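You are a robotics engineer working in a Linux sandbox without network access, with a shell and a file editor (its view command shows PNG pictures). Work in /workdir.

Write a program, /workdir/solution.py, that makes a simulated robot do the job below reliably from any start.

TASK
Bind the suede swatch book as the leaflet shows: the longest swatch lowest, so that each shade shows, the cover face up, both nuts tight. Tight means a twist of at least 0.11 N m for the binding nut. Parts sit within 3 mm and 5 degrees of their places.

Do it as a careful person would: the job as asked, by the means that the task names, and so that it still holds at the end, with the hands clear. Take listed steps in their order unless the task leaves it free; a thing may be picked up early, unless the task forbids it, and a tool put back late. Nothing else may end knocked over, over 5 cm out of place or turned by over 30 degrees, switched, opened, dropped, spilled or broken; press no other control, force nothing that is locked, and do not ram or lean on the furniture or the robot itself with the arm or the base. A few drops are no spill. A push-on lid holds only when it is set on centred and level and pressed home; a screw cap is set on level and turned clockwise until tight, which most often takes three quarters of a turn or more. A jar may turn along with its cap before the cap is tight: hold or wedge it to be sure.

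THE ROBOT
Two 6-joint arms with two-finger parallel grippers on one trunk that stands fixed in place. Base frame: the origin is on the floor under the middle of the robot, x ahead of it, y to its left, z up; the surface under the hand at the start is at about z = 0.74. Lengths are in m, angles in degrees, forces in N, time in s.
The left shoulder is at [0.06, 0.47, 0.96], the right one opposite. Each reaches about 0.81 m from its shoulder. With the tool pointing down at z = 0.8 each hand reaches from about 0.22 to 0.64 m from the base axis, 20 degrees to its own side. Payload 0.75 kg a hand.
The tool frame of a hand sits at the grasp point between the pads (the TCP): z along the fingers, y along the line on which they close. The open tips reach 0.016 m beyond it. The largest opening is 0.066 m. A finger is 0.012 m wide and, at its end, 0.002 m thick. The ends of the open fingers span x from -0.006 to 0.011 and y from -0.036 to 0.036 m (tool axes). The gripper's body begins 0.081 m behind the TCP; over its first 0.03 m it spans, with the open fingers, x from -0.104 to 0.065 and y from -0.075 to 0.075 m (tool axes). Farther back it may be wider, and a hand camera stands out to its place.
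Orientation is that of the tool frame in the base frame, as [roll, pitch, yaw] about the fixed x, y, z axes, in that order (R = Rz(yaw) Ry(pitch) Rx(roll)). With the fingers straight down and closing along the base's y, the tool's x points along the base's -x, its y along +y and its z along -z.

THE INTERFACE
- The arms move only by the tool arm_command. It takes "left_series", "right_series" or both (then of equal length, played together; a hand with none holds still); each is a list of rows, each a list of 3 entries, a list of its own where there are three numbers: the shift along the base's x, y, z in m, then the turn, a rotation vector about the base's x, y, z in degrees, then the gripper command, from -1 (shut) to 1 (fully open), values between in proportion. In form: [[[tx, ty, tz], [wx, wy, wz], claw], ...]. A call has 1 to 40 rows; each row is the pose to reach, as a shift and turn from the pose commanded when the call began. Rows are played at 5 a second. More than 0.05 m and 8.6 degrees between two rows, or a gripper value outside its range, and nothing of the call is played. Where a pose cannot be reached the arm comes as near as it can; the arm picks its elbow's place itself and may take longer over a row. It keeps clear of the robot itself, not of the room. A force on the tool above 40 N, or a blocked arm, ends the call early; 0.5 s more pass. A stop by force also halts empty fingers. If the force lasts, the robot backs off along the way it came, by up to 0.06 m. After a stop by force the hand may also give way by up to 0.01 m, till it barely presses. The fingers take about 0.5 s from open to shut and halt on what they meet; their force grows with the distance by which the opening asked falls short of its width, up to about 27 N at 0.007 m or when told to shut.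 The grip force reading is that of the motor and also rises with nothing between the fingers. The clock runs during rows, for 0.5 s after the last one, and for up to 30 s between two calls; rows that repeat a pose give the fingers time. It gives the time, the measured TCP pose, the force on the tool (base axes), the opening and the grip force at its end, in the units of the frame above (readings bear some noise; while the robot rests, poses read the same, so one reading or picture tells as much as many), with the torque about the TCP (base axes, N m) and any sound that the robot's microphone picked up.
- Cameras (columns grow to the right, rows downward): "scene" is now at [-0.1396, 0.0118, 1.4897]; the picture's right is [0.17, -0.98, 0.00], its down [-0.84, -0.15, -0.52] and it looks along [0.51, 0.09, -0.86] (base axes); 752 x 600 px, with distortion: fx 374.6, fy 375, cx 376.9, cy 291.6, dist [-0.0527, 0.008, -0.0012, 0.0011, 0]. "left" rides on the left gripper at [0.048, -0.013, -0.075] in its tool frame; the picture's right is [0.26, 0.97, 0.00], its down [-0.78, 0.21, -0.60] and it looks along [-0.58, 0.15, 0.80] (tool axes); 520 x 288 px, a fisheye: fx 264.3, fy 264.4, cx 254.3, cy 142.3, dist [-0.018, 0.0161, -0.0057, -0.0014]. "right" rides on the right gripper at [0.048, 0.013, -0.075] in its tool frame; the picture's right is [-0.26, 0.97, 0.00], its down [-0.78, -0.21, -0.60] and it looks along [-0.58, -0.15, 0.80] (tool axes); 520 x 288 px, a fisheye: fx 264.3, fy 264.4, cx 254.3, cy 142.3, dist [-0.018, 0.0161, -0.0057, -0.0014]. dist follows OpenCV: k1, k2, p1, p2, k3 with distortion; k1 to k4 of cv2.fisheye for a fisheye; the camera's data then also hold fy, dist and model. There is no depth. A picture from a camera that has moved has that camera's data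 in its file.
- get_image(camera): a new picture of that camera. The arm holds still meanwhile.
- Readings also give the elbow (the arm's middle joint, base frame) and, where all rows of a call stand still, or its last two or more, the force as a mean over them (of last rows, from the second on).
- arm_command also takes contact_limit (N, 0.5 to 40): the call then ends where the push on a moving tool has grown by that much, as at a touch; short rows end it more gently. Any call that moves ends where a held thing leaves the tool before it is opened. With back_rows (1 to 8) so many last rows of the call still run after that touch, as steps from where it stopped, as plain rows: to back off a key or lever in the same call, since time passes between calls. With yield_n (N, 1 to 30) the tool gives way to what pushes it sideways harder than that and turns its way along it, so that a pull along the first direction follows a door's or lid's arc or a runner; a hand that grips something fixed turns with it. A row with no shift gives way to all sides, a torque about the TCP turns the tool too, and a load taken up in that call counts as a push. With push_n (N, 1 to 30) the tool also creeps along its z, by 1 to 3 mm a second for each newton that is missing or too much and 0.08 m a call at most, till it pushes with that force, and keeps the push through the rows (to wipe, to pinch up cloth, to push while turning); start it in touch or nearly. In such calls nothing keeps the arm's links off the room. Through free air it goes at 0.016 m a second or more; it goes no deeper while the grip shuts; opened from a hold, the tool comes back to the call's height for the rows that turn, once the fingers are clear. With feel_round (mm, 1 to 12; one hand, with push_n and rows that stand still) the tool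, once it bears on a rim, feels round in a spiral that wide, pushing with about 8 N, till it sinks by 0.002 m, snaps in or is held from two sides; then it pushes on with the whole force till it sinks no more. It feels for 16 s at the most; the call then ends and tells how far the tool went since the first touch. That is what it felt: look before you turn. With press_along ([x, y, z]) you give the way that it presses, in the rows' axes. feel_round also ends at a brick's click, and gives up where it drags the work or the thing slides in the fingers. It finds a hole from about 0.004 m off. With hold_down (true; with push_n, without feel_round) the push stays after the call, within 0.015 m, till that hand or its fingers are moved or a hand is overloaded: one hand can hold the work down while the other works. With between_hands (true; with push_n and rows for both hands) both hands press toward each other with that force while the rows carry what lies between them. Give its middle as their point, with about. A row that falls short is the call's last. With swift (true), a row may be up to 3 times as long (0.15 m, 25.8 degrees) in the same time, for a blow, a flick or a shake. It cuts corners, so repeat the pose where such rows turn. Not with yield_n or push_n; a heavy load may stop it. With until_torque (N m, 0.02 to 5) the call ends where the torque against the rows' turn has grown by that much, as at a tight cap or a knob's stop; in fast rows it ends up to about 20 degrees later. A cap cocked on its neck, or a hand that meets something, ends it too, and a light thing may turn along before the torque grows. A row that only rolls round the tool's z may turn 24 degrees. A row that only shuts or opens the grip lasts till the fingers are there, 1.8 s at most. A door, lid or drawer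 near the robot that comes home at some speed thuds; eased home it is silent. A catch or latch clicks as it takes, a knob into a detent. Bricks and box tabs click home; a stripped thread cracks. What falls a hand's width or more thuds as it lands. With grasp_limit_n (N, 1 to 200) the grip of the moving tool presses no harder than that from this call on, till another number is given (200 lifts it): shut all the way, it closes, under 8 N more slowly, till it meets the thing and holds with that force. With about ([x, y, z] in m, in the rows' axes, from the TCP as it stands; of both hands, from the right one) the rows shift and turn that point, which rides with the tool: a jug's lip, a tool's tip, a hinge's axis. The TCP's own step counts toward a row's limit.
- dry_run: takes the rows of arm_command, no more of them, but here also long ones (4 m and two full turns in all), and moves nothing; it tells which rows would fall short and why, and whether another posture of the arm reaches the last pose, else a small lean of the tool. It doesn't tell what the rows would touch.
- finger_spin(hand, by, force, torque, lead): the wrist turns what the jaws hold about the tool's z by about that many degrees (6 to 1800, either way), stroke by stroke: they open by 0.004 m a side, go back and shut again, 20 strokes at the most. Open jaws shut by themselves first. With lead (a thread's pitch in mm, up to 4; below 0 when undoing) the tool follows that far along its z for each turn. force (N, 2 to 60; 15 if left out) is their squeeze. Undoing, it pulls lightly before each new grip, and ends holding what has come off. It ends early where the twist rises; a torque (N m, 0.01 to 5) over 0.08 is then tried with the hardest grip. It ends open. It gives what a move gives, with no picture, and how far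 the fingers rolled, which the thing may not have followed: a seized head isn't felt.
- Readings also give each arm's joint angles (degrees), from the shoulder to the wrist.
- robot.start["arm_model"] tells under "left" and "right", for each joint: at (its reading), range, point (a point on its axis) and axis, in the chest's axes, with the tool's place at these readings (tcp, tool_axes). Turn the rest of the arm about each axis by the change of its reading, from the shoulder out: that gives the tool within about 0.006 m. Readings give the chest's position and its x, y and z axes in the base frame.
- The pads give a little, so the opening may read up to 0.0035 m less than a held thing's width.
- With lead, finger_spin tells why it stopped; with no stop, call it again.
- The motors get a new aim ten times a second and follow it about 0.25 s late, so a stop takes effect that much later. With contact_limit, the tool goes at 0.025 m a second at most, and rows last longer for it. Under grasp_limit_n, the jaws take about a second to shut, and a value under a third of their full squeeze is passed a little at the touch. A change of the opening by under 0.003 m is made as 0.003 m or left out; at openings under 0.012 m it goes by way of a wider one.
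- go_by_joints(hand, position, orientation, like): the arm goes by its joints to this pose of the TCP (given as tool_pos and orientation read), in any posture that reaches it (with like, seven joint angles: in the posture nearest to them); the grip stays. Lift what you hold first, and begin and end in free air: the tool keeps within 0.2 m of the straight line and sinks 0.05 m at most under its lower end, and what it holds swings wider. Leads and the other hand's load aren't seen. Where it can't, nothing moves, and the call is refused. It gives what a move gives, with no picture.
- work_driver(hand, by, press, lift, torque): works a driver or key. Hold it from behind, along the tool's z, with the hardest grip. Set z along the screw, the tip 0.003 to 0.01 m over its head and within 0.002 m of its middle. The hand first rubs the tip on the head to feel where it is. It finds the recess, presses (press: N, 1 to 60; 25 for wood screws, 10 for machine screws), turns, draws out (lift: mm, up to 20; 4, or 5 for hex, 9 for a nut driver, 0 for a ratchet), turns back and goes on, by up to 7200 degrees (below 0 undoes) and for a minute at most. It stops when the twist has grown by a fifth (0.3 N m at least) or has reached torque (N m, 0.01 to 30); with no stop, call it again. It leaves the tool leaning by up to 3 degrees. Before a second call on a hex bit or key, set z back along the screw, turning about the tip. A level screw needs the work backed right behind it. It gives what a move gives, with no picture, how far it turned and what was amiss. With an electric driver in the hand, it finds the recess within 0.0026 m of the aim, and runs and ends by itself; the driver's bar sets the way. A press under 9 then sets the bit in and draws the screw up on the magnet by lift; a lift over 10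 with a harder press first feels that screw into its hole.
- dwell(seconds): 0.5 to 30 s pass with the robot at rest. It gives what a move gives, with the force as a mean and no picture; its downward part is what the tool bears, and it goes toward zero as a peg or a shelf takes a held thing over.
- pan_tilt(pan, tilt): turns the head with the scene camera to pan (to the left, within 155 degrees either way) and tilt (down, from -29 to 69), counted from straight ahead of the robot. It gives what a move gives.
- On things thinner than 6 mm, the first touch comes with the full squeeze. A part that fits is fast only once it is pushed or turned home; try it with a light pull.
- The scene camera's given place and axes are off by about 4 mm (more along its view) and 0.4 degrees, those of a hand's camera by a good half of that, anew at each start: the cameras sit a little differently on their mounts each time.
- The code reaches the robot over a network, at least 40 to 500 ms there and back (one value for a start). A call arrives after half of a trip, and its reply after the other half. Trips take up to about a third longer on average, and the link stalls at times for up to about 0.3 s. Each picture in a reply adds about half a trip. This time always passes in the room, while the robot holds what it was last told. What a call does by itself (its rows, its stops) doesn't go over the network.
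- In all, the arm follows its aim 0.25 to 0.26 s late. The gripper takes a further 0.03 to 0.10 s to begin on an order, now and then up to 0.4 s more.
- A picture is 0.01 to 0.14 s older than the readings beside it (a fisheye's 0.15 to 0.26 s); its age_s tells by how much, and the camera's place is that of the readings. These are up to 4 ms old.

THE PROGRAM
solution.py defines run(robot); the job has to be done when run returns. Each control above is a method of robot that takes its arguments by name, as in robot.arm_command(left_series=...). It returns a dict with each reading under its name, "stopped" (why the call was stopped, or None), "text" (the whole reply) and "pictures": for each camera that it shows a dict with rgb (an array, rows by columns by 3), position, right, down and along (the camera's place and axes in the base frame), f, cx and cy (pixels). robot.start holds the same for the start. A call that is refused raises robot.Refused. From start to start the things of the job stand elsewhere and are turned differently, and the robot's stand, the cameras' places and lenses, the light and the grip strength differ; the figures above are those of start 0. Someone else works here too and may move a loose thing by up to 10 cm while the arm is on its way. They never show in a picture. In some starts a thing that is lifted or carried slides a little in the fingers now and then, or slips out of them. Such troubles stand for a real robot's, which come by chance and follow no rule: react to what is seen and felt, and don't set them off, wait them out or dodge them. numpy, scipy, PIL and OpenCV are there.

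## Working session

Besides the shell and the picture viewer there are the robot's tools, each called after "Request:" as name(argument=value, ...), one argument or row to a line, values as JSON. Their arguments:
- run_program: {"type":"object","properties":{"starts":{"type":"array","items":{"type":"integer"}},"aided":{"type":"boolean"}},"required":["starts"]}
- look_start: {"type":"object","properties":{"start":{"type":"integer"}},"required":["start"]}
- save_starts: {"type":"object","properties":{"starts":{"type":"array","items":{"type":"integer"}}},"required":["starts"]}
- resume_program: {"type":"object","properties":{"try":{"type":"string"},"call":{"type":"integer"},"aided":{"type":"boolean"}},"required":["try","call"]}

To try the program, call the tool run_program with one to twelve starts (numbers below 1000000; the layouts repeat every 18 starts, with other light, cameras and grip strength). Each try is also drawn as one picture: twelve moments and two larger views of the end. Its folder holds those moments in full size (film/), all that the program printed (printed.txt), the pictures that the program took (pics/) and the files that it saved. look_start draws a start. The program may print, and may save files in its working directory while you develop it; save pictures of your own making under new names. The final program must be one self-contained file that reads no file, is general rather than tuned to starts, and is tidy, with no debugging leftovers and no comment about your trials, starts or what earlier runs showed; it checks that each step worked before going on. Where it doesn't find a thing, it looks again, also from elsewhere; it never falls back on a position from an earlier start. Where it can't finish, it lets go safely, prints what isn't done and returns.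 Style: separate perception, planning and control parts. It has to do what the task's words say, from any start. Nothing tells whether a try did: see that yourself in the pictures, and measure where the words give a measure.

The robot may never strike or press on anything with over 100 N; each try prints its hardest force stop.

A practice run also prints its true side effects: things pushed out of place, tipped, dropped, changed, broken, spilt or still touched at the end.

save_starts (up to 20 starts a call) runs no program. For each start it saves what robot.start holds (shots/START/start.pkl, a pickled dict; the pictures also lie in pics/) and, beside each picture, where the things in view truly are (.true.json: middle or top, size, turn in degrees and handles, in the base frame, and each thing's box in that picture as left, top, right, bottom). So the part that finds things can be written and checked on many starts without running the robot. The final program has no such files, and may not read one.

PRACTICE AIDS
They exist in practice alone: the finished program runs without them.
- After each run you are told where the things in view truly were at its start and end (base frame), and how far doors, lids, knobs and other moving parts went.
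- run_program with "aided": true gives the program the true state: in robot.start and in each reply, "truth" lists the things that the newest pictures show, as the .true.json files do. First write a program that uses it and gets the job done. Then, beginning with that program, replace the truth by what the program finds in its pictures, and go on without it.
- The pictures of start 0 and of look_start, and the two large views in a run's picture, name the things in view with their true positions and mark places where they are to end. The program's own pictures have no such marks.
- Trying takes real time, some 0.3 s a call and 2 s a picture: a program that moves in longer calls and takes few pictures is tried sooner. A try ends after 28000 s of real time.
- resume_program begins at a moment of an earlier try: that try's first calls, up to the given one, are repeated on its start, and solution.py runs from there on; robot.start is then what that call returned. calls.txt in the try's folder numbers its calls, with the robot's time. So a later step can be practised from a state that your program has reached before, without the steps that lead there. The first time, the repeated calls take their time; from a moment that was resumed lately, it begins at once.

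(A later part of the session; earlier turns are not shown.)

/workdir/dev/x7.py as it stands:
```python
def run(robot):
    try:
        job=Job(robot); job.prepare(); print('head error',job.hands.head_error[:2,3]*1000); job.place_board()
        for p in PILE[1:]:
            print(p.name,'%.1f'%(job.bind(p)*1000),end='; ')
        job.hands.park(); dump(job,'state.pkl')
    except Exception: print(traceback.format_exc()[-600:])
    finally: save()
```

```bash
cd /workdir; wc -l src/*.py dev/hook.py dev/x7.py dev/x5.py; cat src/a_geometry.py src/b_camera.py
```

```text
  161 src/a_geometry.py
  262 src/b_camera.py
  118 src/c_fit.py
  154 src/d_shapes.py
  171 src/e_survey.py
   66 src/f_locate.py
  332 src/h_plan.py
  175 src/k_arm.py
  185 src/m_hands.py
   63 src/p_job.py
   59 dev/hook.py
    8 dev/x7.py
   33 dev/x5.py
 1787 total
import copy

import cv2
import numpy as np
from scipy.spatial.transform import Rotation

MAT_Z = 0.74                 # the mat's top in the world frame, which is tied to the mat's grid
GRID = 0.01                  # pitch of that grid; every fifth line is bold


# ======================================================================================
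# Geometry
# ======================================================================================

def turn(vector):
    return cv2.Rodrigues(np.asarray(vector, float))[0]


def turn_of(matrix):
    return Rotation.from_matrix(matrix).as_rotvec()


def about(axis, angle):
    """Rotation matrices about x, y or z (axis 0, 1 or 2), for one angle or an array of them."""
    angle = np.asarray(angle, float)
    i, j = (axis + 1) % 3, (axis + 2) % 3
    out = np.zeros(angle.shape + (3, 3))
    out[..., axis, axis] = 1
    out[..., i, i] = out[..., j, j] = np.cos(angle)
    out[..., j, i] = np.sin(angle)
    out[..., i, j] = -np.sin(angle)
    return out


def pose(rotation=np.eye(3), position=(0, 0, 0)):
    rotation, position = np.asarray(rotation, float), np.asarray(position, float)
    out = np.zeros(np.broadcast_shapes(rotation.shape[:-2], position.shape[:-1]) + (4, 4))
    out[..., :3, :3], out[..., :3, 3], out[..., 3, 3] = rotation, position, 1
    return out


def flat_pose(x, y, z, yaw):
    x, y, z, yaw = np.broadcast_arrays(x, y, z, yaw)
    return pose(about(2, yaw), np.stack([x, y, z], -1))


def shift(x=0.0, y=0.0, z=0.0):
    return pose(position=(x, y, z))


def inverse(frame):
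    return np.linalg.inv(frame)


def apply(frame, points):
    return np.asarray(points, float) @ np.swapaxes(frame[..., :3, :3], -1, -2) + (
        frame[:3, 3] if frame.ndim == 2 else frame[..., None, :3, 3])


def nudged(frame, step):
    """The frame shifted by step[:3] and turned about its origin by step[3:], in the outer axes."""
    return pose(turn(step[3:]) @ frame[:3, :3], frame[:3, 3] + step[:3])


def gap(target, frame):
    """The step that takes frame to target."""
    return np.concatenate([target[:3, 3] - frame[:3, 3], turn_of(target[:3, :3] @ frame[:3, :3].T)])


def yaw_of(frame):
    return np.arctan2(frame[..., 1, 0], frame[..., 0, 0])


def tilt_of(frame):
    return np.arccos(np.clip(abs(frame[2, 2]), 0, 1))


def levelled(frame, z):
    return flat_pose(frame[0, 3], frame[1, 3], z, yaw_of(frame))


def wrap(angle):
    return (angle + np.pi) % (2 * np.pi) - np.pi


def lattice_of(*ticks):
    return np.stack(np.meshgrid(*ticks, indexing='ij'), -1).reshape(-1, len(ticks))


def orthonormal(matrix):
    u, _, vt = np.linalg.svd(np.asarray(matrix, float))
    return u @ vt


class Kinematics:
    """One arm: waist, shoulder, elbow and a ball wrist. Joint angles are in radians."""

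    JOINTS = [0, 1, 3, 4, 5, 6]

    def __init__(self, model, chest):
        at = np.radians(model['at'])[self.JOINTS]
        points = np.array(model['point'])[self.JOINTS] + chest
        axes = np.array(model['axis'])[self.JOINTS]
        tool = orthonormal(np.array(model['tool_axes']).T)
        self.range = np.radians(model['range'])[self.JOINTS]
        self.shoulder = points[1]
        upper, fore = points[2] - points[1], points[4] - points[2]
        self.upper, self.fore = np.linalg.norm(upper), np.linalg.norm(fore)
        self.hand = np.linalg.norm(np.array(model['tcp']) + chest - points[4])
        self.sign = np.array([np.sign(axes[0, 2]), 1, 1, np.sign(axes[3] @ fore), 1,
                              np.sign(axes[5] @ tool[:, 2])])
        ahead = np.cross(axes[1], [0, 0, 1])
        self.crook = np.arctan2(upper @ ahead, upper[2]) - at[1]
        self.flange = np.eye(3)
        self.flange = self.chain(at)[0][:3, :3].T @ tool

    def chain(self, joints):
        """The tool's pose, and each joint's axis and a point on it."""
        q = joints * self.sign
        waist = about(2, q[0])
        elbow = self.shoulder + waist @ about(1, q[1] + self.crook)[:, 2] * self.upper
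        fore = waist @ about(1, q[1] + q[2])
        wrist = elbow + fore[:, 2] * self.fore
        rolled = fore @ about(2, q[3])
        hand = rolled @ about(1, q[4]) @ about(2, q[5])
        axes = np.array([waist[:, 2], waist[:, 1], waist[:, 1], fore[:, 2], rolled[:, 1], hand[:, 2]])
        points = np.array([self.shoulder, self.shoulder, elbow, wrist, wrist, wrist])
        return pose(hand @ self.flange, wrist + hand[:, 2] * self.hand), axes * self.sign[:, None], points

    def forward(self, joints):
        return self.chain(joints)[0]

    def jacobian(self, joints, point):
        _, axes, points = self.chain(joints)
        return np.vstack([np.cross(axes, point - points).T, axes.T])

    def solve(self, tool):
        """Joint angles for tool poses, elbow up; out of reach, the arm comes out straight."""
        hand = tool[..., :3, :3] @ self.flange.T
        arm = tool[..., :3, 3] - hand[..., :, 2] * self.hand - self.shoulder
        waist = np.arctan2(arm[..., 1], arm[..., 0])
        radius = np.hypot(arm[..., 0], arm[..., 1])
        bend = np.arccos(np.clip((radius ** 2 + arm[..., 2] ** 2 - self.upper ** 2 - self.fore ** 2)
                                 / (2 * self.upper * self.fore), -1, 1))
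        upper = np.arctan2(radius, arm[..., 2]) - np.arctan2(self.fore * np.sin(bend),
                                                             self.upper + self.fore * np.cos(bend))
        rest = np.swapaxes(about(2, waist) @ about(1, upper + bend), -1, -2) @ hand
        return self.sign * np.stack([waist, upper - self.crook, bend + self.crook,
                                     np.arctan2(rest[..., 1, 2], rest[..., 0, 2]),
                                     np.arccos(np.clip(rest[..., 2, 2], -1, 1)),
                                     np.arctan2(rest[..., 2, 1], -rest[..., 2, 0])], -1)

    def stretch(self, joints):
        """The wrist's distance from the shoulder."""
        return np.sqrt(self.upper ** 2 + self.fore ** 2 + 2 * self.upper * self.fore * np.cos(joints[..., 2] - self.crook))

    def margin(self, joints):
        """How far postures are from the joints' limits, a straight elbow and a straight wrist."""
        low = self.range[:, 0].copy()
        low[2], low[4] = self.crook + np.radians(6), np.radians(12)
        return np.minimum(joints - low, self.range[:, 1] - joints).min(-1)


# ======================================================================================
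# Perception: cameras, the mat's grid, and where the hands truly are
# ======================================================================================

class View:
    """A picture with its lens and its camera's pose (x right, y down, z along the view)."""

    def __init__(self, picture):
        self.rgb = picture['rgb']
        self.focal = np.array([picture['f'], picture.get('fy', picture['f'])])
        self.centre = np.array([picture['cx'], picture['cy']])
        self.dist = np.asarray(picture['dist'], float)
        self.fisheye = picture['model'] == 'fisheye'
        axes = orthonormal(np.stack([picture['right'], picture['down'], picture['along']], 1))
        self.pose = pose(axes, picture['position'])
        self.smooth = cv2.GaussianBlur(self.rgb.astype(np.float32), (0, 0), 0.6)
        self.hidden = np.zeros(self.rgb.shape[:2], np.uint8)     # by the fingers or by what they hold
        self.fingers = self.hidden.copy()                        # by the fingers alone
        self.fixed = False

    def _bend(self, angle):
        k, s = self.dist, angle * angle
        return angle * (1 + s * (k[0] + s * (k[1] + s * (k[2] + s * k[3]))))

    def _distort(self, flat):
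        k, x, y = self.dist, flat[..., 0], flat[..., 1]
        s = np.minimum(x * x + y * y, 3.0)
        g = 1 + s * (k[0] + s * (k[1] + s * k[4]))
        return np.stack([x * g + 2 * k[2] * x * y + k[3] * (s + 2 * x * x),
                         y * g + k[2] * (s + 2 * y * y) + 2 * k[3] * x * y], -1)

    def image_of(self, local):
        """Pixels of points that are given in the camera's frame."""
        if self.fisheye:
            radius = np.hypot(local[..., 0], local[..., 1]) + 1e-12
            angle = np.minimum(np.arctan2(radius, local[..., 2]), 1.45)
            flat = local[..., :2] * (self._bend(angle) / radius)[..., None]
        else:
            flat = self._distort(local[..., :2] / np.maximum(local[..., 2:], 1e-3))
        return flat * self.focal + self.centre

    def pixels(self, points):
        return self.image_of((np.asarray(points, float) - self.pose[:3, 3]) @ self.pose[:3, :3])

    def rays(self, pixels):
        """Unit directions of pixels in the camera's frame."""
        seen = (np.asarray(pixels, float) - self.centre) / self.focal
        if self.fisheye:
            bent = np.hypot(seen[..., 0], seen[..., 1]) + 1e-12
            angle = bent.copy()
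            for _ in range(6):
                angle += bent - self._bend(angle)
            return np.concatenate([seen * (np.sin(angle) / bent)[..., None], np.cos(angle)[..., None]], -1)
        flat = seen.copy()
        for _ in range(10):
            flat += seen - self._distort(flat)
        rays = np.concatenate([flat, np.ones(flat.shape[:-1] + (1,))], -1)
        return rays / np.linalg.norm(rays, axis=-1, keepdims=True)

    def on_level(self, pixels, z):
        rays = self.rays(pixels) @ self.pose[:3, :3].T
        return self.pose[:3, 3] + rays * ((z - self.pose[2, 3]) / np.minimum(rays[..., 2:], -1e-3))

    def sample(self, pixels, image=None):
        image = self.smooth if image is None else image
        where = np.asarray(pixels, np.float32).reshape(-1, 2)
        count = len(where)
        where = np.concatenate([where, np.zeros((-count % 256 + 256, 2), np.float32)]).reshape(-1, 256, 2)
        values = cv2.remap(image, where, None, cv2.INTER_LINEAR, borderMode=cv2.BORDER_REPLICATE)
        return values.reshape((-1,) + image.shape[2:])[:count].reshape(np.shape(pixels)[:-1] + image.shape[2:])

    def shows(self, pixels, border=2):
        """Which pixels lie in the picture and clear of what is known to be in the way."""
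        height, width = self.hidden.shape
        u, v = pixels[..., 0], pixels[..., 1]
        inside = (u > border) & (u < width - 1 - border) & (v > border) & (v < height - 1 - border)
        return inside & (self.sample(pixels, self.hidden) == 0)


def grid_lines(rgb):
    """Points on thin dark lines over a pale ground: their pixels, directions and strengths."""
    level = np.log(cv2.GaussianBlur(rgb.astype(np.float32).mean(2), (0, 0), 0.9) + 4)
    gx, gy = (cv2.Sobel(level, cv2.CV_32F, a, 1 - a, ksize=1) / 2 for a in (1, 0))
    xx, yy = (cv2.Sobel(level, cv2.CV_32F, a, 2 - a, ksize=1) for a in (2, 0))
    xy = cv2.Sobel(level, cv2.CV_32F, 1, 1, ksize=3) / 4
    root = np.hypot((xx - yy) / 2, xy)
    across, along = (xx + yy) / 2 + root, (xx + yy) / 2 - root
    angle = 0.5 * np.arctan2(2 * xy, xx - yy)
    nx, ny = np.cos(angle), np.sin(angle)
    offset = -(gx * nx + gy * ny) / np.maximum(across, 1e-6)
    soft = cv2.GaussianBlur(rgb, (0, 0), 1.2).astype(np.float32)
    box = np.ones((7, 7), np.uint8)
    darkest, palest = cv2.erode(level, box), cv2.dilate(level, box)
    colour = cv2.dilate((soft.max(2) - soft.min(2)) / (soft.max(2) + 1), box)
    line = ((across > 0.006) & (np.abs(along) < 0.4 * across) & (np.abs(offset * nx) < 0.55)
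            & (np.abs(offset * ny) < 0.55) & (palest - darkest < 0.42) & (darkest > np.log(52)) & (colour < 0.3))
    line[:3] = line[-3:] = line[:, :3] = line[:, -3:] = False
    v, u = np.nonzero(line)
    cos2, sin2 = (cv2.GaussianBlur((np.maximum(across, 0) * f(2 * angle)).astype(np.float32), (0, 0), 1.0)[v, u]
                  for f in (np.cos, np.sin))
    normal = 0.5 * np.arctan2(sin2, cos2)
    return (np.stack([u + (offset * nx)[v, u], v + (offset * ny)[v, u]], 1),
            np.stack([np.sin(normal), -np.cos(normal)], 1), across[v, u])


def grid_fix(view, loose):
    """The camera's pose from the mat's grid, up to whole squares, starting from view.pose.

    The fit begins on a few squares and spreads as far as its own certainty allows. It returns
    the pose, its covariance and, per axis, the strength of each of five neighbouring lines.
    """
    start = view.pose
    pixels, heading, strength = grid_lines(view.rgb)
    rays = view.rays(pixels)
    steep = -(rays @ start[:3, :3].T)[:, 2]
    keep = (steep > 0.4) & (steep ** 2 * view.focal[0] * GRID / (start[2, 3] - MAT_Z) > 5.5) & view.shows(pixels)
    pixels, heading, strength, rays = pixels[keep], heading[keep], strength[keep], rays[keep]
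    if len(pixels) < 200:
        return None
    every = np.arange(len(pixels))
    flat = view.on_level(pixels, MAT_Z)[:, :2]
    run = np.abs(view.on_level(pixels + 0.5 * heading, MAT_Z)[:, :2] - flat)
    axis = np.argmin(run, 1)
    trust = (run.min(1) < 0.5 * run.max(1)) * np.minimum(strength / 0.025, 1)
    wave = trust * np.exp(2j * np.pi * flat[every, axis] / GRID)
    seeds = flat[::max(1, len(flat) // 150)]
    near = np.linalg.norm(seeds[:, None] - flat[None], axis=2) < 1.5 * GRID
    phases = np.stack([near @ (wave * (axis == a)) for a in (0, 1)], 1)
    merit = np.abs(phases).min(1)
    prior = np.diag(1 / np.array([0.05, 0.05] + ([0.008] + [0.06] * 3 if loose else [0.002] + [0.012] * 3)) ** 2)
    best, best_share = None, 0.35
    for _ in range(4):
        seed = np.argmax(merit)
        if merit[seed] < 8 or best_share > 0.7:
            break
        merit[np.linalg.norm(seeds - seeds[seed], axis=1) < 2.5 * GRID] = 0
        camera = shift(*(-np.angle(phases[seed]) / (2 * np.pi) * GRID)) @ start
        used, spread = near[seed], np.full(len(pixels), GRID / 7)
        for step in range(14):
            way = rays @ camera[:3, :3].T
            down, height = np.maximum(-way[:, 2:], 0.1), camera[2, 3] - MAT_Z
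            slope = way[every, axis] / down[:, 0]
            place = camera[axis, 3] + height * slope
            miss = place - np.round(place / GRID) * GRID
            lever = np.eye(3)[axis] + np.eye(3)[2] * slope[:, None]
            scale = view.focal[0] / np.linalg.norm(height * lever / down, axis=1)
            jacobian = np.concatenate([lever, np.cross(way, height * lever / down)], 1)
            if step >= 2:
                spread = 3 * np.sqrt(((jacobian @ cover) * jacobian).sum(1))
                used = used | (spread < GRID / 7)
            weight = used * trust / (1 + (miss * scale / (0.5 + spread * scale)) ** 2) ** 2
            weighted = jacobian * (weight * (scale / 0.4) ** 2)[:, None]
            cover = np.linalg.inv(weighted.T @ jacobian + prior)
            camera = nudged(camera, -cover @ (weighted.T @ miss + prior @ gap(camera, start)))
        agree = (weight > 0) & (np.abs(miss * scale) < 0.6)
        share = agree.sum() / max(1, (trust > 0).sum())
        if share > best_share and min((agree & (axis == a)).sum() for a in (0, 1)) > 80:
            number = np.round(place / GRID).astype(int) % 5
            groups = [[strength[agree & (axis == a) & (number == n)] for n in range(5)] for a in (0, 1)]
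            bold = np.array([[np.median(g) if len(g) > 8 else 0 for g in row] for row in groups])
            best, best_share = (camera, cover, bold), share
    return best


class Lattice:
    """Settles the whole squares that a grid fix leaves open, for both arms alike."""

    def __init__(self):
        self.bold = None

    def place(self, camera, cover, bold, expected, calibration):
        """The camera's pose in the world frame, or None if the fix can't be trusted."""
        back = inverse(calibration.mount)
        miss = (camera @ back - expected @ back)[:2, 3]
        squares = np.round(miss / GRID)
        ranked = np.sort(bold, 1)
        clear = bool((ranked[:, 0] > 0).all() and (ranked[:, -1] > 1.2 * ranked[:, -2]).all())
        if self.bold is None and clear:
            self.bold = bold.argmax(1) - squares
        if clear:
            phase = bold.argmax(1) - self.bold
            squares = phase + 5 * np.round((miss / GRID - phase) / 5)
        camera = shift(*(-squares * GRID)) @ camera
        off = gap(camera @ back, expected @ back)
        if len(calibration.fixes) < 3:
            return camera if clear else None
        near = np.abs(off[:3]).max() < (0.008 if clear else 0.004) and np.linalg.norm(off[3:]) < 0.035
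        return camera if near else None


class Calibration:
    """What lies between one arm's readings and the truth, learnt from fixes on the grid.

    Its values: six joint offsets, the camera's shift and turn on its mount, and the shift
    and yaw of the robot in the world frame.
    """

    SPREAD = np.array([0.02, 0.02, 0.03, 0.06, 0.06, 0.1] + [0.0025] * 3 + [0.006] * 3 + [0.02] * 3 + [0.03])
    NOISE = np.array([0.0006] * 3 + [0.002] * 3)

    def __init__(self, kinematics, mount):
        self.kinematics, self.read_mount = kinematics, mount
        self.mean, self.spread = np.zeros(16), self.SPREAD.copy()
        self.values = np.zeros(16)
        self.fixes = []
        self.local = np.eye(4)

    @property
    def mount(self):
        return nudged(self.read_mount, self.values[6:12])

    @property
    def stand(self):
        return flat_pose(*self.values[12:])

    def _camera(self, joints):
        return self.stand @ self.kinematics.forward(joints + self.values[:6]) @ self.mount

    def tool(self, joints):
        return self.local @ self.stand @ self.kinematics.forward(joints + self.values[:6])

    def camera(self, joints):
        return self.local @ self._camera(joints)

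    def jacobian(self, joints, point):
        """How a frame that rides on the tool moves in the world frame with each joint."""
        true = joints + self.values[:6]
        slopes = self.kinematics.jacobian(true, (self.kinematics.forward(true) @ point)[:3, 3])
        return np.kron(np.eye(2), (self.local @ self.stand)[:3, :3]) @ slopes

    def joints(self, tool):
        """The readings at which the tool truly has the given poses."""
        joints = self.kinematics.solve(inverse(self.local @ self.stand) @ tool) - self.values[:6]
        return wrap(joints)

    def add(self, joints, camera, cover):
        information = np.linalg.inv(cover + np.diag(self.NOISE ** 2))
        self.fixes = [fix for fix in self.fixes if np.abs(fix[0] - joints).max() > 0.06][-40:]
        self.fixes.append((joints, camera, information))
        for _ in range(3 if len(self.fixes) < 6 else 1):
            normal = np.diag(1 / self.spread ** 2)
            pull = (self.mean - self.values) / self.spread ** 2
            stand, mount = self.stand, self.mount
            for at, seen, weight in self.fixes:
                tool = self.kinematics.forward(at + self.values[:6])
                model = stand @ tool @ mount
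                jacobian = np.zeros((6, 16))
                jacobian[:, :6] = np.kron(np.eye(2), stand[:3, :3]) @ self.kinematics.jacobian(
                    at + self.values[:6], (tool @ mount)[:3, 3])
                jacobian[:, 6:12] = np.kron(np.eye(2), (stand @ tool)[:3, :3])
                jacobian[:3, 12:15] = np.eye(3)
                jacobian[:, 15] = *np.cross([0, 0, 1], model[:3, 3] - stand[:3, 3]), 0, 0, 1
                miss = gap(seen, model)
                weight = weight / (1 + miss @ weight @ miss / 100)
                normal += jacobian.T @ weight @ jacobian
                pull += jacobian.T @ weight @ miss
            self.values = self.values + np.linalg.solve(normal, pull)
        model = self._camera(joints)
        noise = np.diag(self.NOISE ** 2)
        self.local = nudged(model, noise @ information @ gap(camera, model)) @ inverse(model)
```

```bash
cd /workdir; cat src/c_fit.py src/d_shapes.py
```

```text
# ======================================================================================
# Perception: fitting the outlines of known shapes to pictures
# ======================================================================================

def stroke(start, end, outward, group, weight=1.0, spacing=0.002):
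    """Points along a straight edge. A row holds place, direction, outward side, weight and group."""
    start, end = np.asarray(start, float), np.asarray(end, float)
    length = np.linalg.norm(end - start)
    count = max(3, int(length / spacing))
    places = start + (end - start) * ((np.arange(count) + 0.5) / count)[:, None]
    return np.hstack([places, np.tile([*(end - start) / length, *outward, weight, group], (count, 1))])


def arc(centre, radius, angles, group, weight=1.0, hole=False):
    """Points along a level circle, in the form that stroke gives."""
    out = np.stack([np.cos(angles), np.sin(angles), 0 * angles], 1)
    return np.hstack([np.asarray(centre) + radius * out, np.cross([0, 0, 1], out), -out if hole else out,
                      np.tile([weight, group], (len(angles), 1))])


def cylinder(eye, centre, radius, top, foot, group):
    """The outline of an upright cylinder as it is seen from eye."""
    toward = np.arctan2(eye[1] - centre[1], eye[0] - centre[0])
    half = np.arccos(min(1.0, radius / np.hypot(eye[0] - centre[0], eye[1] - centre[1])))
    count = int(10 + 1400 * radius)
    rows = [arc((*centre, top), radius, toward + np.linspace(half, 2 * np.pi - half, count), group)]
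    if half > 0.6:
        for angle in (toward - half, toward + half):
            out = np.array([np.cos(angle), np.sin(angle), 0])
            rows.append(stroke((*centre, foot) + radius * out, (*centre, top) + radius * out, out, group))
    return np.vstack(rows)


def nearest_edges(view, pixels, normals, span):
    """How far along its normal each pixel's likeliest edge lies, and how clear that edge is (0 to 1)."""
    offsets = np.arange(-span - 1, span + 1.01, 0.5)
    line = pixels[:, None] + normals[:, None] * offsets[:, None]
    side = normals[:, None, ::-1] * [0.8, -0.8]
    profile = (view.sample(line - side) + view.sample(line) + view.sample(line + side)) / 3
    slope = np.linalg.norm(profile[:, 2:] - profile[:, :-2], axis=2)
    before, here, after = slope[:, :-2], slope[:, 1:-1], slope[:, 2:]
    contrast = here / (profile[:, 2:-2].mean(2) + 40)
    clear = contrast ** 2 / (contrast ** 2 + 0.06 ** 2) * ((here >= before) & (here > after))
    offsets = offsets[2:-2]
    best = np.arange(len(pixels)), np.argmax(clear * contrast ** 0.35 * np.exp(-(offsets / span) ** 2), 1)
    fine = 0.25 * (after - before)[best] / np.maximum((2 * here - before - after)[best], 1e-6)
    return offsets[best[1]] + np.clip(fine, -0.25, 0.25), clear[best]


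class Fit:
    """The pose at which a shape's outline agrees best with some views.

    outline(eye) gives the rows of the outline seen from eye, in the shape's frame; spread
    is how far the pose may be off along and about the axes of that frame.
    """

    def __init__(self, views, outline, guess, spread, spans=(6, 4, 3, 2, 2)):
        self.frame = guess
        prior = np.diag(1 / np.asarray(spread, float) ** 2)
        for span in spans:
            found = [self._matches(view, outline, span) for view in views]
            slopes, misses, clear, weights, groups, self.pixels = (np.concatenate(part) for part in zip(*found))
            off, step = gap(inverse(guess) @ self.frame, np.eye(4)), np.zeros(6)
            for scale in (span, span / 2, span / 4, span / 4):
                trust = weights * clear / (1 + ((misses - slopes @ step) / scale) ** 2) ** 2 / 0.5 ** 2
                self.cover = np.linalg.inv((slopes.T * trust) @ slopes + prior)
                step = self.cover @ ((slopes.T * trust) @ misses - prior @ off)
            self.frame = self.frame @ nudged(np.eye(4), step)
        self.groups = groups.astype(int)
        self.agree = clear * np.exp(-((misses - slopes @ step) / 0.9) ** 2)

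    def _matches(self, view, outline, span):
        rows = outline(apply(inverse(self.frame), view.pose[:3, 3]))
        rows = rows[view.shows(view.pixels(apply(self.frame, rows[:, :3])), span + 1)]
        places, tiny = rows[:, :3], 1e-5
        pixels = view.pixels(apply(self.frame, places))
        moved = np.stack([view.pixels(apply(self.frame, places + tiny * axis)) - pixels for axis in np.eye(3)], 2) / tiny
        normals = np.einsum('nij,nj->ni', moved, rows[:, 3:6])[:, ::-1] * [1, -1]
        normals /= np.linalg.norm(normals, axis=1, keepdims=True) + 1e-9
        slope = np.einsum('ni,nij->nj', normals, moved)
        outward = np.where((slope * rows[:, 6:9]).sum(1, keepdims=True) < 0, -1, 1)
        misses, clear = nearest_edges(view, pixels, normals * outward, span)
        return np.hstack([slope, np.cross(places, slope)]) * outward, misses, clear, rows[:, 9], rows[:, 10], pixels

    def support(self, *groups):
        """The share of the visible points of these groups that lie on a clear edge; NaN if too few show."""
        chosen = np.isin(self.groups, groups) if groups else np.ones(len(self.groups), bool)
        return float(self.agree[chosen].mean()) if chosen.sum() >= 4 else np.nan

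    @property
    def doubt(self):
        return np.sqrt(np.diag(self.cover))


def likeliest(view, outline, guess, steps, reach=2.0):
    """The step away from guess, of those given, at which the outline parts the most unlike colours."""
    rows = outline(apply(inverse(guess), view.pose[:3, 3]))
    rows = rows[np.argsort(rows[:, 10], kind='stable')][::1 + len(rows) // 160]
    centre = view.pixels(apply(guess, rows[:, :3]))
    normals = (view.pixels(apply(guess, rows[:, :3] + 1e-5 * rows[:, 3:6])) - centre)[:, ::-1] * [1, -1]
    normals *= reach / (np.linalg.norm(normals, axis=1, keepdims=True) + 1e-12)
    frames = guess @ steps
    pixels = view.pixels(apply(frames, rows[:, :3]))
    first, second = view.sample(pixels + normals), view.sample(pixels - normals)
    contrast = np.linalg.norm(first - second, axis=2) / ((first + second).mean(2) / 2 + 40)
    seen = view.shows(pixels) * rows[:, 9]
    merit = (seen * contrast / (contrast + 0.2)).sum(1) / (seen.sum(1) + 0.1 * rows[:, 9].sum())
    return frames[np.argmax(merit)]


def steps_within(x=0.0, y=0.0, z=0.0, yaw=0.0, nod=0.0, pitch=0.001, lever=0.06):
    """A lattice of frames: shifts, turns about z and nods about y."""
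    def ticks(most, tick):
        return np.arange(-np.floor(most / tick + 1e-6), most / tick + 1e-6) * tick
    steps = lattice_of(*(ticks(most, pitch) for most in (x, y, z)), ticks(yaw, pitch / lever), ticks(nod, 2 * pitch / lever))
    return pose(about(2, steps[:, 3]) @ about(1, steps[:, 4]), steps[:, :3])


# ======================================================================================
# Perception: the shapes of the parts and of the fingers
# ======================================================================================

HOLE_X = (-0.023, 0.023)     # the holes and the posts, along a part's x
HOLE_RADIUS = 0.0035
POST_RADIUS = 0.003
POST_HEIGHT = 0.0458
NUT_RADIUS = 0.0096
NUT_HEIGHT = 0.012
BRASS = (0.62, 0.47, 0.16)
LEAFLET_SIZE = (0.42, 0.29)
LEAFLET_LEAN = 0.31          # how far back it lies for each unit of height
LEFT_EDGE, RIGHT_EDGE, HEAD_EDGE, TAIL_EDGE, FIRST, SECOND = range(6)      # the last two: holes or posts


class Flat:
    """A flat part. Its frame lies on its top face, midway between the holes, with x toward the tail.

    Its colour is given relative to the bare mat's; rest is the height at which it is laid out.
    """

    def __init__(self, name, length, colour, rest=MAT_Z + 0.0157, width=0.045, thick=0.0035, head=0.037, bevel=0.0):
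        self.name, self.length, self.colour = name, length, np.array(colour, float)
        self.rest, self.width, self.thick, self.bevel = rest, width, thick, bevel
        self.head, self.tail, self.middle = -head, length - head, length / 2 - head

    def reversed(self, frame):
        """The frame that the part would have on the same spot, with its ends exchanged."""
        return frame @ flat_pose(2 * self.middle, 0, 0, np.pi)

    def corners(self):
        return np.array([[x, y, 0] for x, y in ((self.head, self.width / 2), (self.tail, self.width / 2),
                                               (self.tail, -self.width / 2), (self.head, -self.width / 2))])

    def sides(self, eye):
        a, b, c, d = self.corners()
        rows = np.vstack([stroke(a, b, (0, 1, 0), LEFT_EDGE), stroke(d, c, (0, -1, 0), RIGHT_EDGE),
                          stroke(a, d, (-1, 0, 0), HEAD_EDGE, 2), stroke(b, c, (1, 0, 0), TAIL_EDGE, 2)])
        return self._with_walls(rows, eye)

    def fixings(self, eye):
        angles = np.arange(16) * np.pi / 8
        return self._with_walls(np.vstack([arc((x, 0, 0), HOLE_RADIUS, angles, FIRST + n, hole=True)
                                           for n, x in enumerate(HOLE_X)]), eye)

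    def _with_walls(self, rows, eye):
        """Where a wall shows, the outline is its lower rim, and is less sure."""
        facing = ((eye - rows[:, :3]) * rows[:, 6:9]).sum(1) / eye[2]
        rows[:, :3] -= self.bevel * rows[:, 6:9] * (facing <= 0.1)[:, None]
        rows[facing > 0.1 * bool(self.bevel), 2] -= self.thick
        rows[facing > 0.1, 9] *= 0.3
        return rows

    def outline(self, eye):
        return np.vstack([self.sides(eye), self.fixings(eye)])


class Board(Flat):
    """The flat part that has posts where the others have holes."""

    def fixings(self, eye):
        return posts_outline(POST_HEIGHT - self.thick, eye)


BOARD = Board('back board', 0.180, (0.31, 0.32, 0.34), rest=MAT_Z, thick=0.005)
SWATCHES = [Flat('brown swatch', 0.176, (0.51, 0.39, 0.33)), Flat('red swatch', 0.164, (0.74, 0.37, 0.37)),
            Flat('orange swatch', 0.152, (0.83, 0.52, 0.29)), Flat('beige swatch', 0.140, (0.99, 0.90, 0.77)),
            Flat('green swatch', 0.128, (0.43, 0.53, 0.39)), Flat('blue swatch', 0.116, (0.32, 0.39, 0.57)),
            Flat('grey swatch', 0.104, (0.73, 0.74, 0.77))]
COVER = Flat('front cover', 0.092, (0.28, 0.28, 0.31))
TITLE_X = COVER.tail - 0.009
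PLATE = Flat('binding plate', 0.068, BRASS, rest=MAT_Z + 0.015, width=0.020, thick=0.004, head=0.034, bevel=0.0005)
PILE = [BOARD] + SWATCHES + [COVER, PLATE]       # the book, from the bottom up


def top_of(part):
    """The height of a part's top face in the book. The book's frame is the board's, but down on the mat."""
    return sum(lower.thick for lower in PILE[:PILE.index(part) + 1])


def posts_outline(height, eye):
    """The posts, in the frame of a part above which they stand this high."""
    rows = []
    for x, group in zip(HOLE_X, (FIRST, SECOND)):
        rows += [cylinder(eye, (x, 0), POST_RADIUS, height - 0.001, 0.003, group),
                 arc((x, 0, height), POST_RADIUS - 0.001, np.arange(12) * np.pi / 6, group)]
    return np.vstack(rows)


def book_outline(top):
    """The outline of the book, in the frame of the part that lies uppermost."""
    def outline(eye):
        rows = [top.sides(eye), posts_outline(POST_HEIGHT - top_of(top), eye)]
        if top is PLATE:
            rows.append(COVER.sides(eye + [0, 0, PLATE.thick]))
            rows[-1][:, 2] -= PLATE.thick
        return np.vstack(rows)
    return outline


def leaflet_outline(eye):
    """The leaflet, in a frame at the middle of its foot with x to the back."""
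    (wide, high), back = LEAFLET_SIZE, LEAFLET_SIZE[1] * LEAFLET_LEAN
    a, b, c, d = (0, wide / 2, 0), (back, wide / 2, high), (back, -wide / 2, high), (0, -wide / 2, 0)
    return np.vstack([stroke(a, b, (0, 1, 0), 0, 1, 0.012), stroke(b, c, (0, 0, 1), 1, 1, 0.012),
                      stroke(d, c, (0, -1, 0), 2, 1, 0.012)])


def nut_outline(eye):
    """A nut, in a frame at the middle of its underside."""
    toward = np.arctan2(eye[1], eye[0])
    half = np.arccos(min(1.0, NUT_RADIUS / np.hypot(eye[0], eye[1])))
    dome = arc((0, 0, NUT_HEIGHT - 0.002), NUT_RADIUS - 0.0004, toward + np.linspace(half, 2 * np.pi - half, 24), 0)
    return np.vstack([dome, arc((0, 0, 0), NUT_RADIUS, toward + np.linspace(-half, half, int(14 * half)), 1)])


def finger_corners(opening, side):
    """A fingertip's two corners, and a point up each of the edges that run from them, in the tool's frame."""
    corners = np.array([[0.0097, 0.0002, 0.0169], [-0.0003, -0.0001, 0.0162],
                        [0.0152, 0.0133, -0.0117], [-0.0130, 0.0033, -0.0199]])
    return (corners + [0, opening / 2, 0]) * [1, side, 1]


def fingers_outline(opening):
    rows = []
    for side in (-1, 1):
        near, far, outer, back = finger_corners(opening, side)
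        rows += [stroke(near, far, (0, 0, 1), side + 1, 2, 0.001), stroke(far, back, (-1, 0, 0), side + 1),
                 stroke(near, outer, (0.5, 0.5 * side, 0.7), side + 1)]
    return np.vstack(rows)


def hide_fingers(view, tool, opening):
    reach = np.linspace(0, 1, 10)[:, None]
    for side in (-1, 1):
        near, far, outer, back = finger_corners(opening, side)
        rim = np.vstack([near + 2.6 * (outer - near) * reach[::-1], far + 2.4 * (back - far) * reach])
        pixels = view.pixels(apply(tool, rim))
        wide = pixels[0] + 600 * (pixels[0] - pixels[1]) / np.linalg.norm(pixels[0] - pixels[1])
        shape = np.vstack([pixels, pixels[-1] + [0, 600], wide]).round().astype(np.int32)
        cv2.fillPoly(view.hidden, [shape], 255)
        cv2.polylines(view.hidden, [shape], True, 255, 3)
    view.fingers = view.hidden.copy()


def hide_flat(view, part, frame):
    corners = part.corners()
    rim = np.vstack([np.linspace(a, b, 12) for a, b in zip(corners, np.roll(corners, -1, 0))])
    shape = view.pixels(apply(frame, rim)).round().astype(np.int32)
    cv2.fillPoly(view.hidden, [shape], 255)
    cv2.polylines(view.hidden, [shape], True, 255, 7)
```

```bash
cd /workdir; cat src/e_survey.py src/f_locate.py
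```

```text
# ======================================================================================
# Perception: finding things by their colours in a wide picture
# ======================================================================================

def shade_of(colours):
    """Lightness, redness and blueness."""
    log = np.log(np.asarray(colours, np.float32) + 0.02)
    return np.stack([log.mean(-1), log[..., 0] - log[..., 1], log[..., 2] - log[..., 1]], -1)


def likeness(shades, colour):
    """How well shades agree with a colour, from 0 to 1. Brass gleams, so only its hue counts."""
    if np.array_equal(colour, BRASS):
        red, yellow = shades[..., 1], -shades[..., 2]
        return np.clip((yellow - 0.25) / 0.3, 0, 1) * np.exp(-((red - 0.26 * yellow) / 0.13) ** 2)
    return np.exp(-(((shades - shade_of(colour)) / [0.24, 0.11, 0.11]) ** 2).sum(-1))


def face_pattern(part, height=0.0):
    """Points on the plain portion of a part's face, and points just off each of its sides."""
    inset, off = min(0.005, part.width / 4), 0.006
    xs = np.linspace(part.head + inset, (TITLE_X - 0.005 if part is COVER else part.tail) - inset, 8)
    ys = np.linspace(-1, 1, 3) * (part.width / 2 - inset)
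    beside = [lattice_of(xs, [side * (part.width / 2 + off)], [height]) for side in (-1, 1)]
    beyond = [lattice_of([x], ys, [height]) for x in (part.head - off, part.tail + off)]
    return lattice_of(xs, ys, [height]), beside + beyond


class Survey:
    """What one picture shows of the bench, to within a centimetre or so."""

    BENCH = lattice_of(np.arange(0.2, 0.8, 0.006), np.arange(-0.45, 0.7, 0.006), [MAT_Z])

    def __init__(self, view, leaflet=None):
        self.view = view
        pixels = view.pixels(self.BENCH)
        colours = view.sample(pixels[view.shows(pixels)])
        pale = colours[np.ptp(colours, axis=1) < 0.25 * colours.max(1)]
        level = np.percentile(pale.mean(1), 80) if len(pale) else 200
        white = pale[np.abs(pale.mean(1) / level - 1) < 0.1]
        self.shades = shade_of(view.smooth / (np.median(white, 0) if len(white) else level))
        self.leaflet = self._leaflet() if leaflet is None else leaflet

    def _shades(self, points):
        return self.view.sample(self.view.pixels(points), self.shades)

    def _like(self, points, colour):
        pixels = self.view.pixels(points)
        return likeness(self.view.sample(pixels, self.shades), colour) * self.view.shows(pixels)

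    def _leaflet(self):
        """The leaflet is a pale rectangle before a darker wall, with dark drawings along its foot."""
        rim = leaflet_outline(None)[::2]
        sides = [rim[:, :3] + off * rim[:, 6:9] for off in (-0.008, 0.008)]
        paper = cv2.morphologyEx(self.shades[..., 0], cv2.MORPH_CLOSE, np.ones((9, 9), np.uint8))
        drawing = lattice_of([0], np.linspace(-0.18, -0.06, 5), [0.04, 0.055])
        drawing[:, 0] = LEAFLET_LEAN * drawing[:, 2]
        best = np.array([0.63, 0.12, 0.0])
        for ticks, pitch in (((17, 34, 4), (0.008, 0.008, 0.04)), ((3, 3, 3), (0.003, 0.003, 0.012))):
            poses = best + lattice_of(*(np.arange(-n, n + 1) for n in ticks)) * pitch
            frames = flat_pose(poses[:, 0], poses[:, 1], MAT_Z, poses[:, 2])
            inner, outer = (self.view.sample(self.view.pixels(apply(frames, side)), paper) for side in sides)
            dark = -self._shades(apply(frames, drawing))[..., 0]
            best = poses[np.argmax(np.tanh((inner - outer) / 0.15).mean(1) + 0.3 * np.clip(dark / 0.7, 0, 1).mean(1))]
        guess = flat_pose(best[0], best[1], MAT_Z, best[2])
        return Fit([self.view], leaflet_outline, guess, (0.02, 0.02, 1e-4, 1e-4, 1e-4, 0.1), (5, 4, 3, 2)).frame

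    def _hidden_by_leaflet(self, points):
        eye, local = apply(inverse(self.leaflet), self.view.pose[:3, 3]), apply(inverse(self.leaflet), points)
        depth, eye_depth = (p[..., 0] - LEAFLET_LEAN * p[..., 2] + 0.008 for p in (local, eye))
        crossing = eye + (local - eye) * (eye_depth / (eye_depth - depth))[..., None]
        return (depth > 0) & (np.abs(crossing[..., 1]) < LEAFLET_SIZE[0] / 2 + 0.01)

    def _seeds(self, z, colour):
        points = self.BENCH + [0, 0, z - MAT_Z]
        like = self._like(points, colour) * ~self._hidden_by_leaflet(points)
        best = np.argsort(-like)[:2500]
        return points[best[like[best] > 0.4]]

    def _search(self, seeds, middle, merit):
        """The frame of the best merit, of those whose point middle lies near a seed."""
        if len(seeds) == 0:
            return None, 0.0
        seeds = np.unique(np.round(seeds[:, :2] / 0.012), axis=0) * 0.012
        poses = np.hstack([np.repeat(seeds, 36, 0), np.tile(np.arange(36) * np.pi / 18, len(seeds))[:, None]])
        for keep, pitch in ((12, (0.003, 0.003, 0.04)), (1, (0.001, 0.001, 0.015)), (1, None)):
            frames = flat_pose(poses[:, 0], poses[:, 1], 0, poses[:, 2]) @ shift(-middle)
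            merits = merit(frames)
            order = np.argsort(-merits)[:keep]
            if pitch is None:
                return frames[order[0]], merits[order[0]]
            poses = (poses[order, None] + lattice_of(*[np.arange(-2, 3)] * 3) * pitch).reshape(-1, 3)

    def _brass(self, frame, points):
        """How much yellower than a neutral ground the picture is about the given points."""
        near = lattice_of([-0.003, 0, 0.003], [-0.003, 0, 0.003], [0])
        return -self._shades(apply(frame, points)[:, None] + near)[..., 2].min(1).mean()

    def _title(self, frames, height):
        """How much the cover's gilt title shows, from 0 to 1."""
        shades = self._shades(apply(frames, lattice_of([TITLE_X], np.linspace(-0.014, 0.014, 5), [height])))
        return np.clip(-shades[..., 2] / 0.25, 0, 1).mean(-1)

    def _marks(self, part, frame):
        """The evidence that the part's head end is where frame has it."""
        if part is BOARD:
            return self._brass(frame, lattice_of(HOLE_X, [0], [0.01, 0.02, 0.03]))
        if part is COVER:
            return self._title(frame, 0)
        near = lattice_of([-0.002, 0, 0.002], [-0.002, 0, 0.002], [0])
        return -self._like(apply(frame, lattice_of(HOLE_X, [0], [0]))[:, None] + near, part.colour).min(1).mean()

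    def flat(self, part, z):
        """The frame of a loose part whose top face is at about the height z, or None."""
        face, around = face_pattern(part, z)

        def merit(frames):
            outside = np.array([self._like(apply(frames, side), part.colour).mean(1) for side in around])
            inside = self._like(apply(frames, face), part.colour).mean(1)
            if part is COVER:
                inside *= 0.5 + 0.5 * self._title(frames, z)
            return inside - 0.4 * outside.max(0) - 0.6 * outside.mean(0)
        frame, best = self._search(self._seeds(z, part.colour), part.middle, merit)
        if best < 0.4:
            return None
        frame = Fit([self.view], part.sides, frame @ shift(z=z), (0.003, 0.003, 1e-4, 1e-4, 1e-4, 0.04), (2, 2)).frame
        return max(frame, part.reversed(frame), key=lambda end: self._marks(part, end))

    def book(self, top):
        """The book's frame when the given part lies uppermost, or None."""
        if top is BOARD:
            frame = self.flat(BOARD, MAT_Z + BOARD.thick)
            return None if frame is None else frame @ shift(z=-BOARD.thick)
        pile = PILE[1:PILE.index(top) + 1]
        faces = [lattice_of([part.tail - 0.004], [-0.015, 0, 0.015], [MAT_Z + top_of(part)]) for part in pile[:-1]]
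        faces.append(face_pattern(top, MAT_Z + top_of(top))[0])
        around = face_pattern(top, MAT_Z + top_of(top))[1]

        def merit(frames):
            like = [self._like(apply(frames, face), part.colour).mean(1) for part, face in zip(pile, faces)]
            outside = np.mean([self._like(apply(frames, side), top.colour).mean(1) for side in around], 0)
            return 0.5 * like[-1] + 0.5 * np.mean(like[:-1] or like, 0) - outside
        frame, best = self._search(self._seeds(MAT_Z + top_of(top), top.colour), top.middle, merit)
        if best < 0.35:
            return None
        frame = frame @ shift(z=MAT_Z)
        ends = [frame, top.reversed(frame)] if len(pile) == 1 else [frame]
        return max(ends, key=lambda end: self._brass(end, lattice_of(HOLE_X, [0], [0.02, 0.03])))

    def bare(self, points):
        """How much the mat looks bare at the given points, from 0 to 1."""
        pixels = self.view.pixels(points)
        shades = self.view.sample(pixels, self.shades)
        shades[..., 0] = np.minimum(shades[..., 0] + 0.35, 0)
        return likeness(shades, (0.98, 0.98, 0.98)) * self.view.shows(pixels) * ~self._hidden_by_leaflet(points)

    def nuts(self):
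        """The frames of the brass nuts that stand on the mat, the clearest first."""
        seeds = self._seeds(MAT_Z + 0.008, BRASS)
        spots = (seeds[:, None] + lattice_of([-0.002, 0, 0.002], [-0.002, 0, 0.002], [0])).reshape(-1, 3)
        circle = arc((0, 0, 0), 1, np.arange(12) * np.pi / 6, 0)[:, :3]
        inner = self._like(spots[:, None] + 0.005 * circle, BRASS).mean(1)
        rim = self._like(spots[:, None] + 0.018 * circle, BRASS).max(1)
        ground = np.sort(self.bare(spots[:, None] + 0.022 * circle), 1)[:, -6:].mean(1)
        merits, found = (inner - 0.7 * rim) * ground, []
        for index in np.argsort(-merits):
            if merits[index] > 0.3 and all(np.linalg.norm(spots[index, :2] - nut[:2, 3]) > 0.017 for nut in found):
                found.append(shift(*spots[index, :2], MAT_Z))
        return found


# ======================================================================================
# Perception: exact poses from a hand's camera
# ======================================================================================

LYING = (0.01, 0.01, 0.0005, 0.004, 0.004, 0.1)      # how far a fit may move a thing that lies level
ANY_WAY = (0.004, 0.003, 0.004, 0.06, 0.12, 0.06)    # and one that may be tilted


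def supported(fit, *demands):
    """Whether each demand, a least support and then its groups, is met."""
    return all(fit.support(*groups) >= least for least, *groups in demands)


def shows_flat(fit):
    return supported(fit, (0.3, LEFT_EDGE), (0.3, RIGHT_EDGE), (0.45, LEFT_EDGE, RIGHT_EDGE), (0.25, FIRST, SECOND))


def find_flat(view, part, guess, reach):
    """A loose flat part within reach of guess, or None."""
    if reach:
        middle = shift(part.middle)
        steps = steps_within(reach, reach, yaw=0.1, pitch=max(0.0015, reach / 12))
        guess = likeliest(view, part.outline, guess, middle @ steps @ inverse(middle), 2.5)
    for spread in (LYING, ANY_WAY):
        fit = Fit([view], part.outline, guess, spread, (7, 5, 4, 3, 2, 2))
        if shows_flat(fit):
            return fit.frame
    return None


def find_held(view, part, guess):
    """The flat part between the fingers, which may have slid or nodded there; or None."""
    view = copy.copy(view)
    view.hidden = view.fingers
    fit = Fit([view], part.outline, guess, ANY_WAY)
    if not (shows_flat(fit) and fit.support(FIRST, SECOND) > 0.45):
        guess = likeliest(view, part.outline, guess, steps_within(0.015, 0, 0.003, nod=0.35))
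        fit = max(fit, Fit([view], part.outline, guess, ANY_WAY), key=lambda one: np.nan_to_num(one.support()))
    return fit.frame if shows_flat(fit) else None


def find_book(view, top, guess, reach):
    """The book's frame when the given part lies uppermost, or None."""
    outline, guess = book_outline(top), guess @ shift(z=top_of(top))
    steps = steps_within(reach, reach, yaw=min(0.12, 12 * reach), pitch=max(0.001, reach / 12))
    fit = Fit([view], outline, likeliest(view, outline, guess, steps, 2.5), LYING, (5, 4, 3, 2, 2))
    if not supported(fit, (0.35, LEFT_EDGE, RIGHT_EDGE), (0.15, FIRST), (0.15, SECOND), (0.27, FIRST, SECOND)):
        return None
    return levelled(fit.frame @ shift(z=(POST_HEIGHT - top_of(top)) / 2), MAT_Z)


def height_above_seat(view, part, book):
    """How far the uppermost part lies above its place in the book, at its holes."""
    seat = book @ shift(z=top_of(part))
    guess = likeliest(view, part.sides, seat @ shift(z=0.004), steps_within(z=0.006, nod=0.1))
    return Fit([view], part.sides, guess, (0.001, 0.001, 0.004, 0.03, 0.06, 0.02)).frame[2, 3] - seat[2, 3]


def find_nut(view, guess, reach):
    """A nut that stands at the height of guess, or None."""
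    if reach:
        guess = likeliest(view, nut_outline, guess, steps_within(reach, reach), 2.5)
    fit = Fit([view], nut_outline, guess, (0.004, 0.004, 0.0003, 0.003, 0.003, 1e-4))
    return fit.frame if supported(fit, (0.5, 0), (0.5, 0, 1), (0.2, 1)) else None
```

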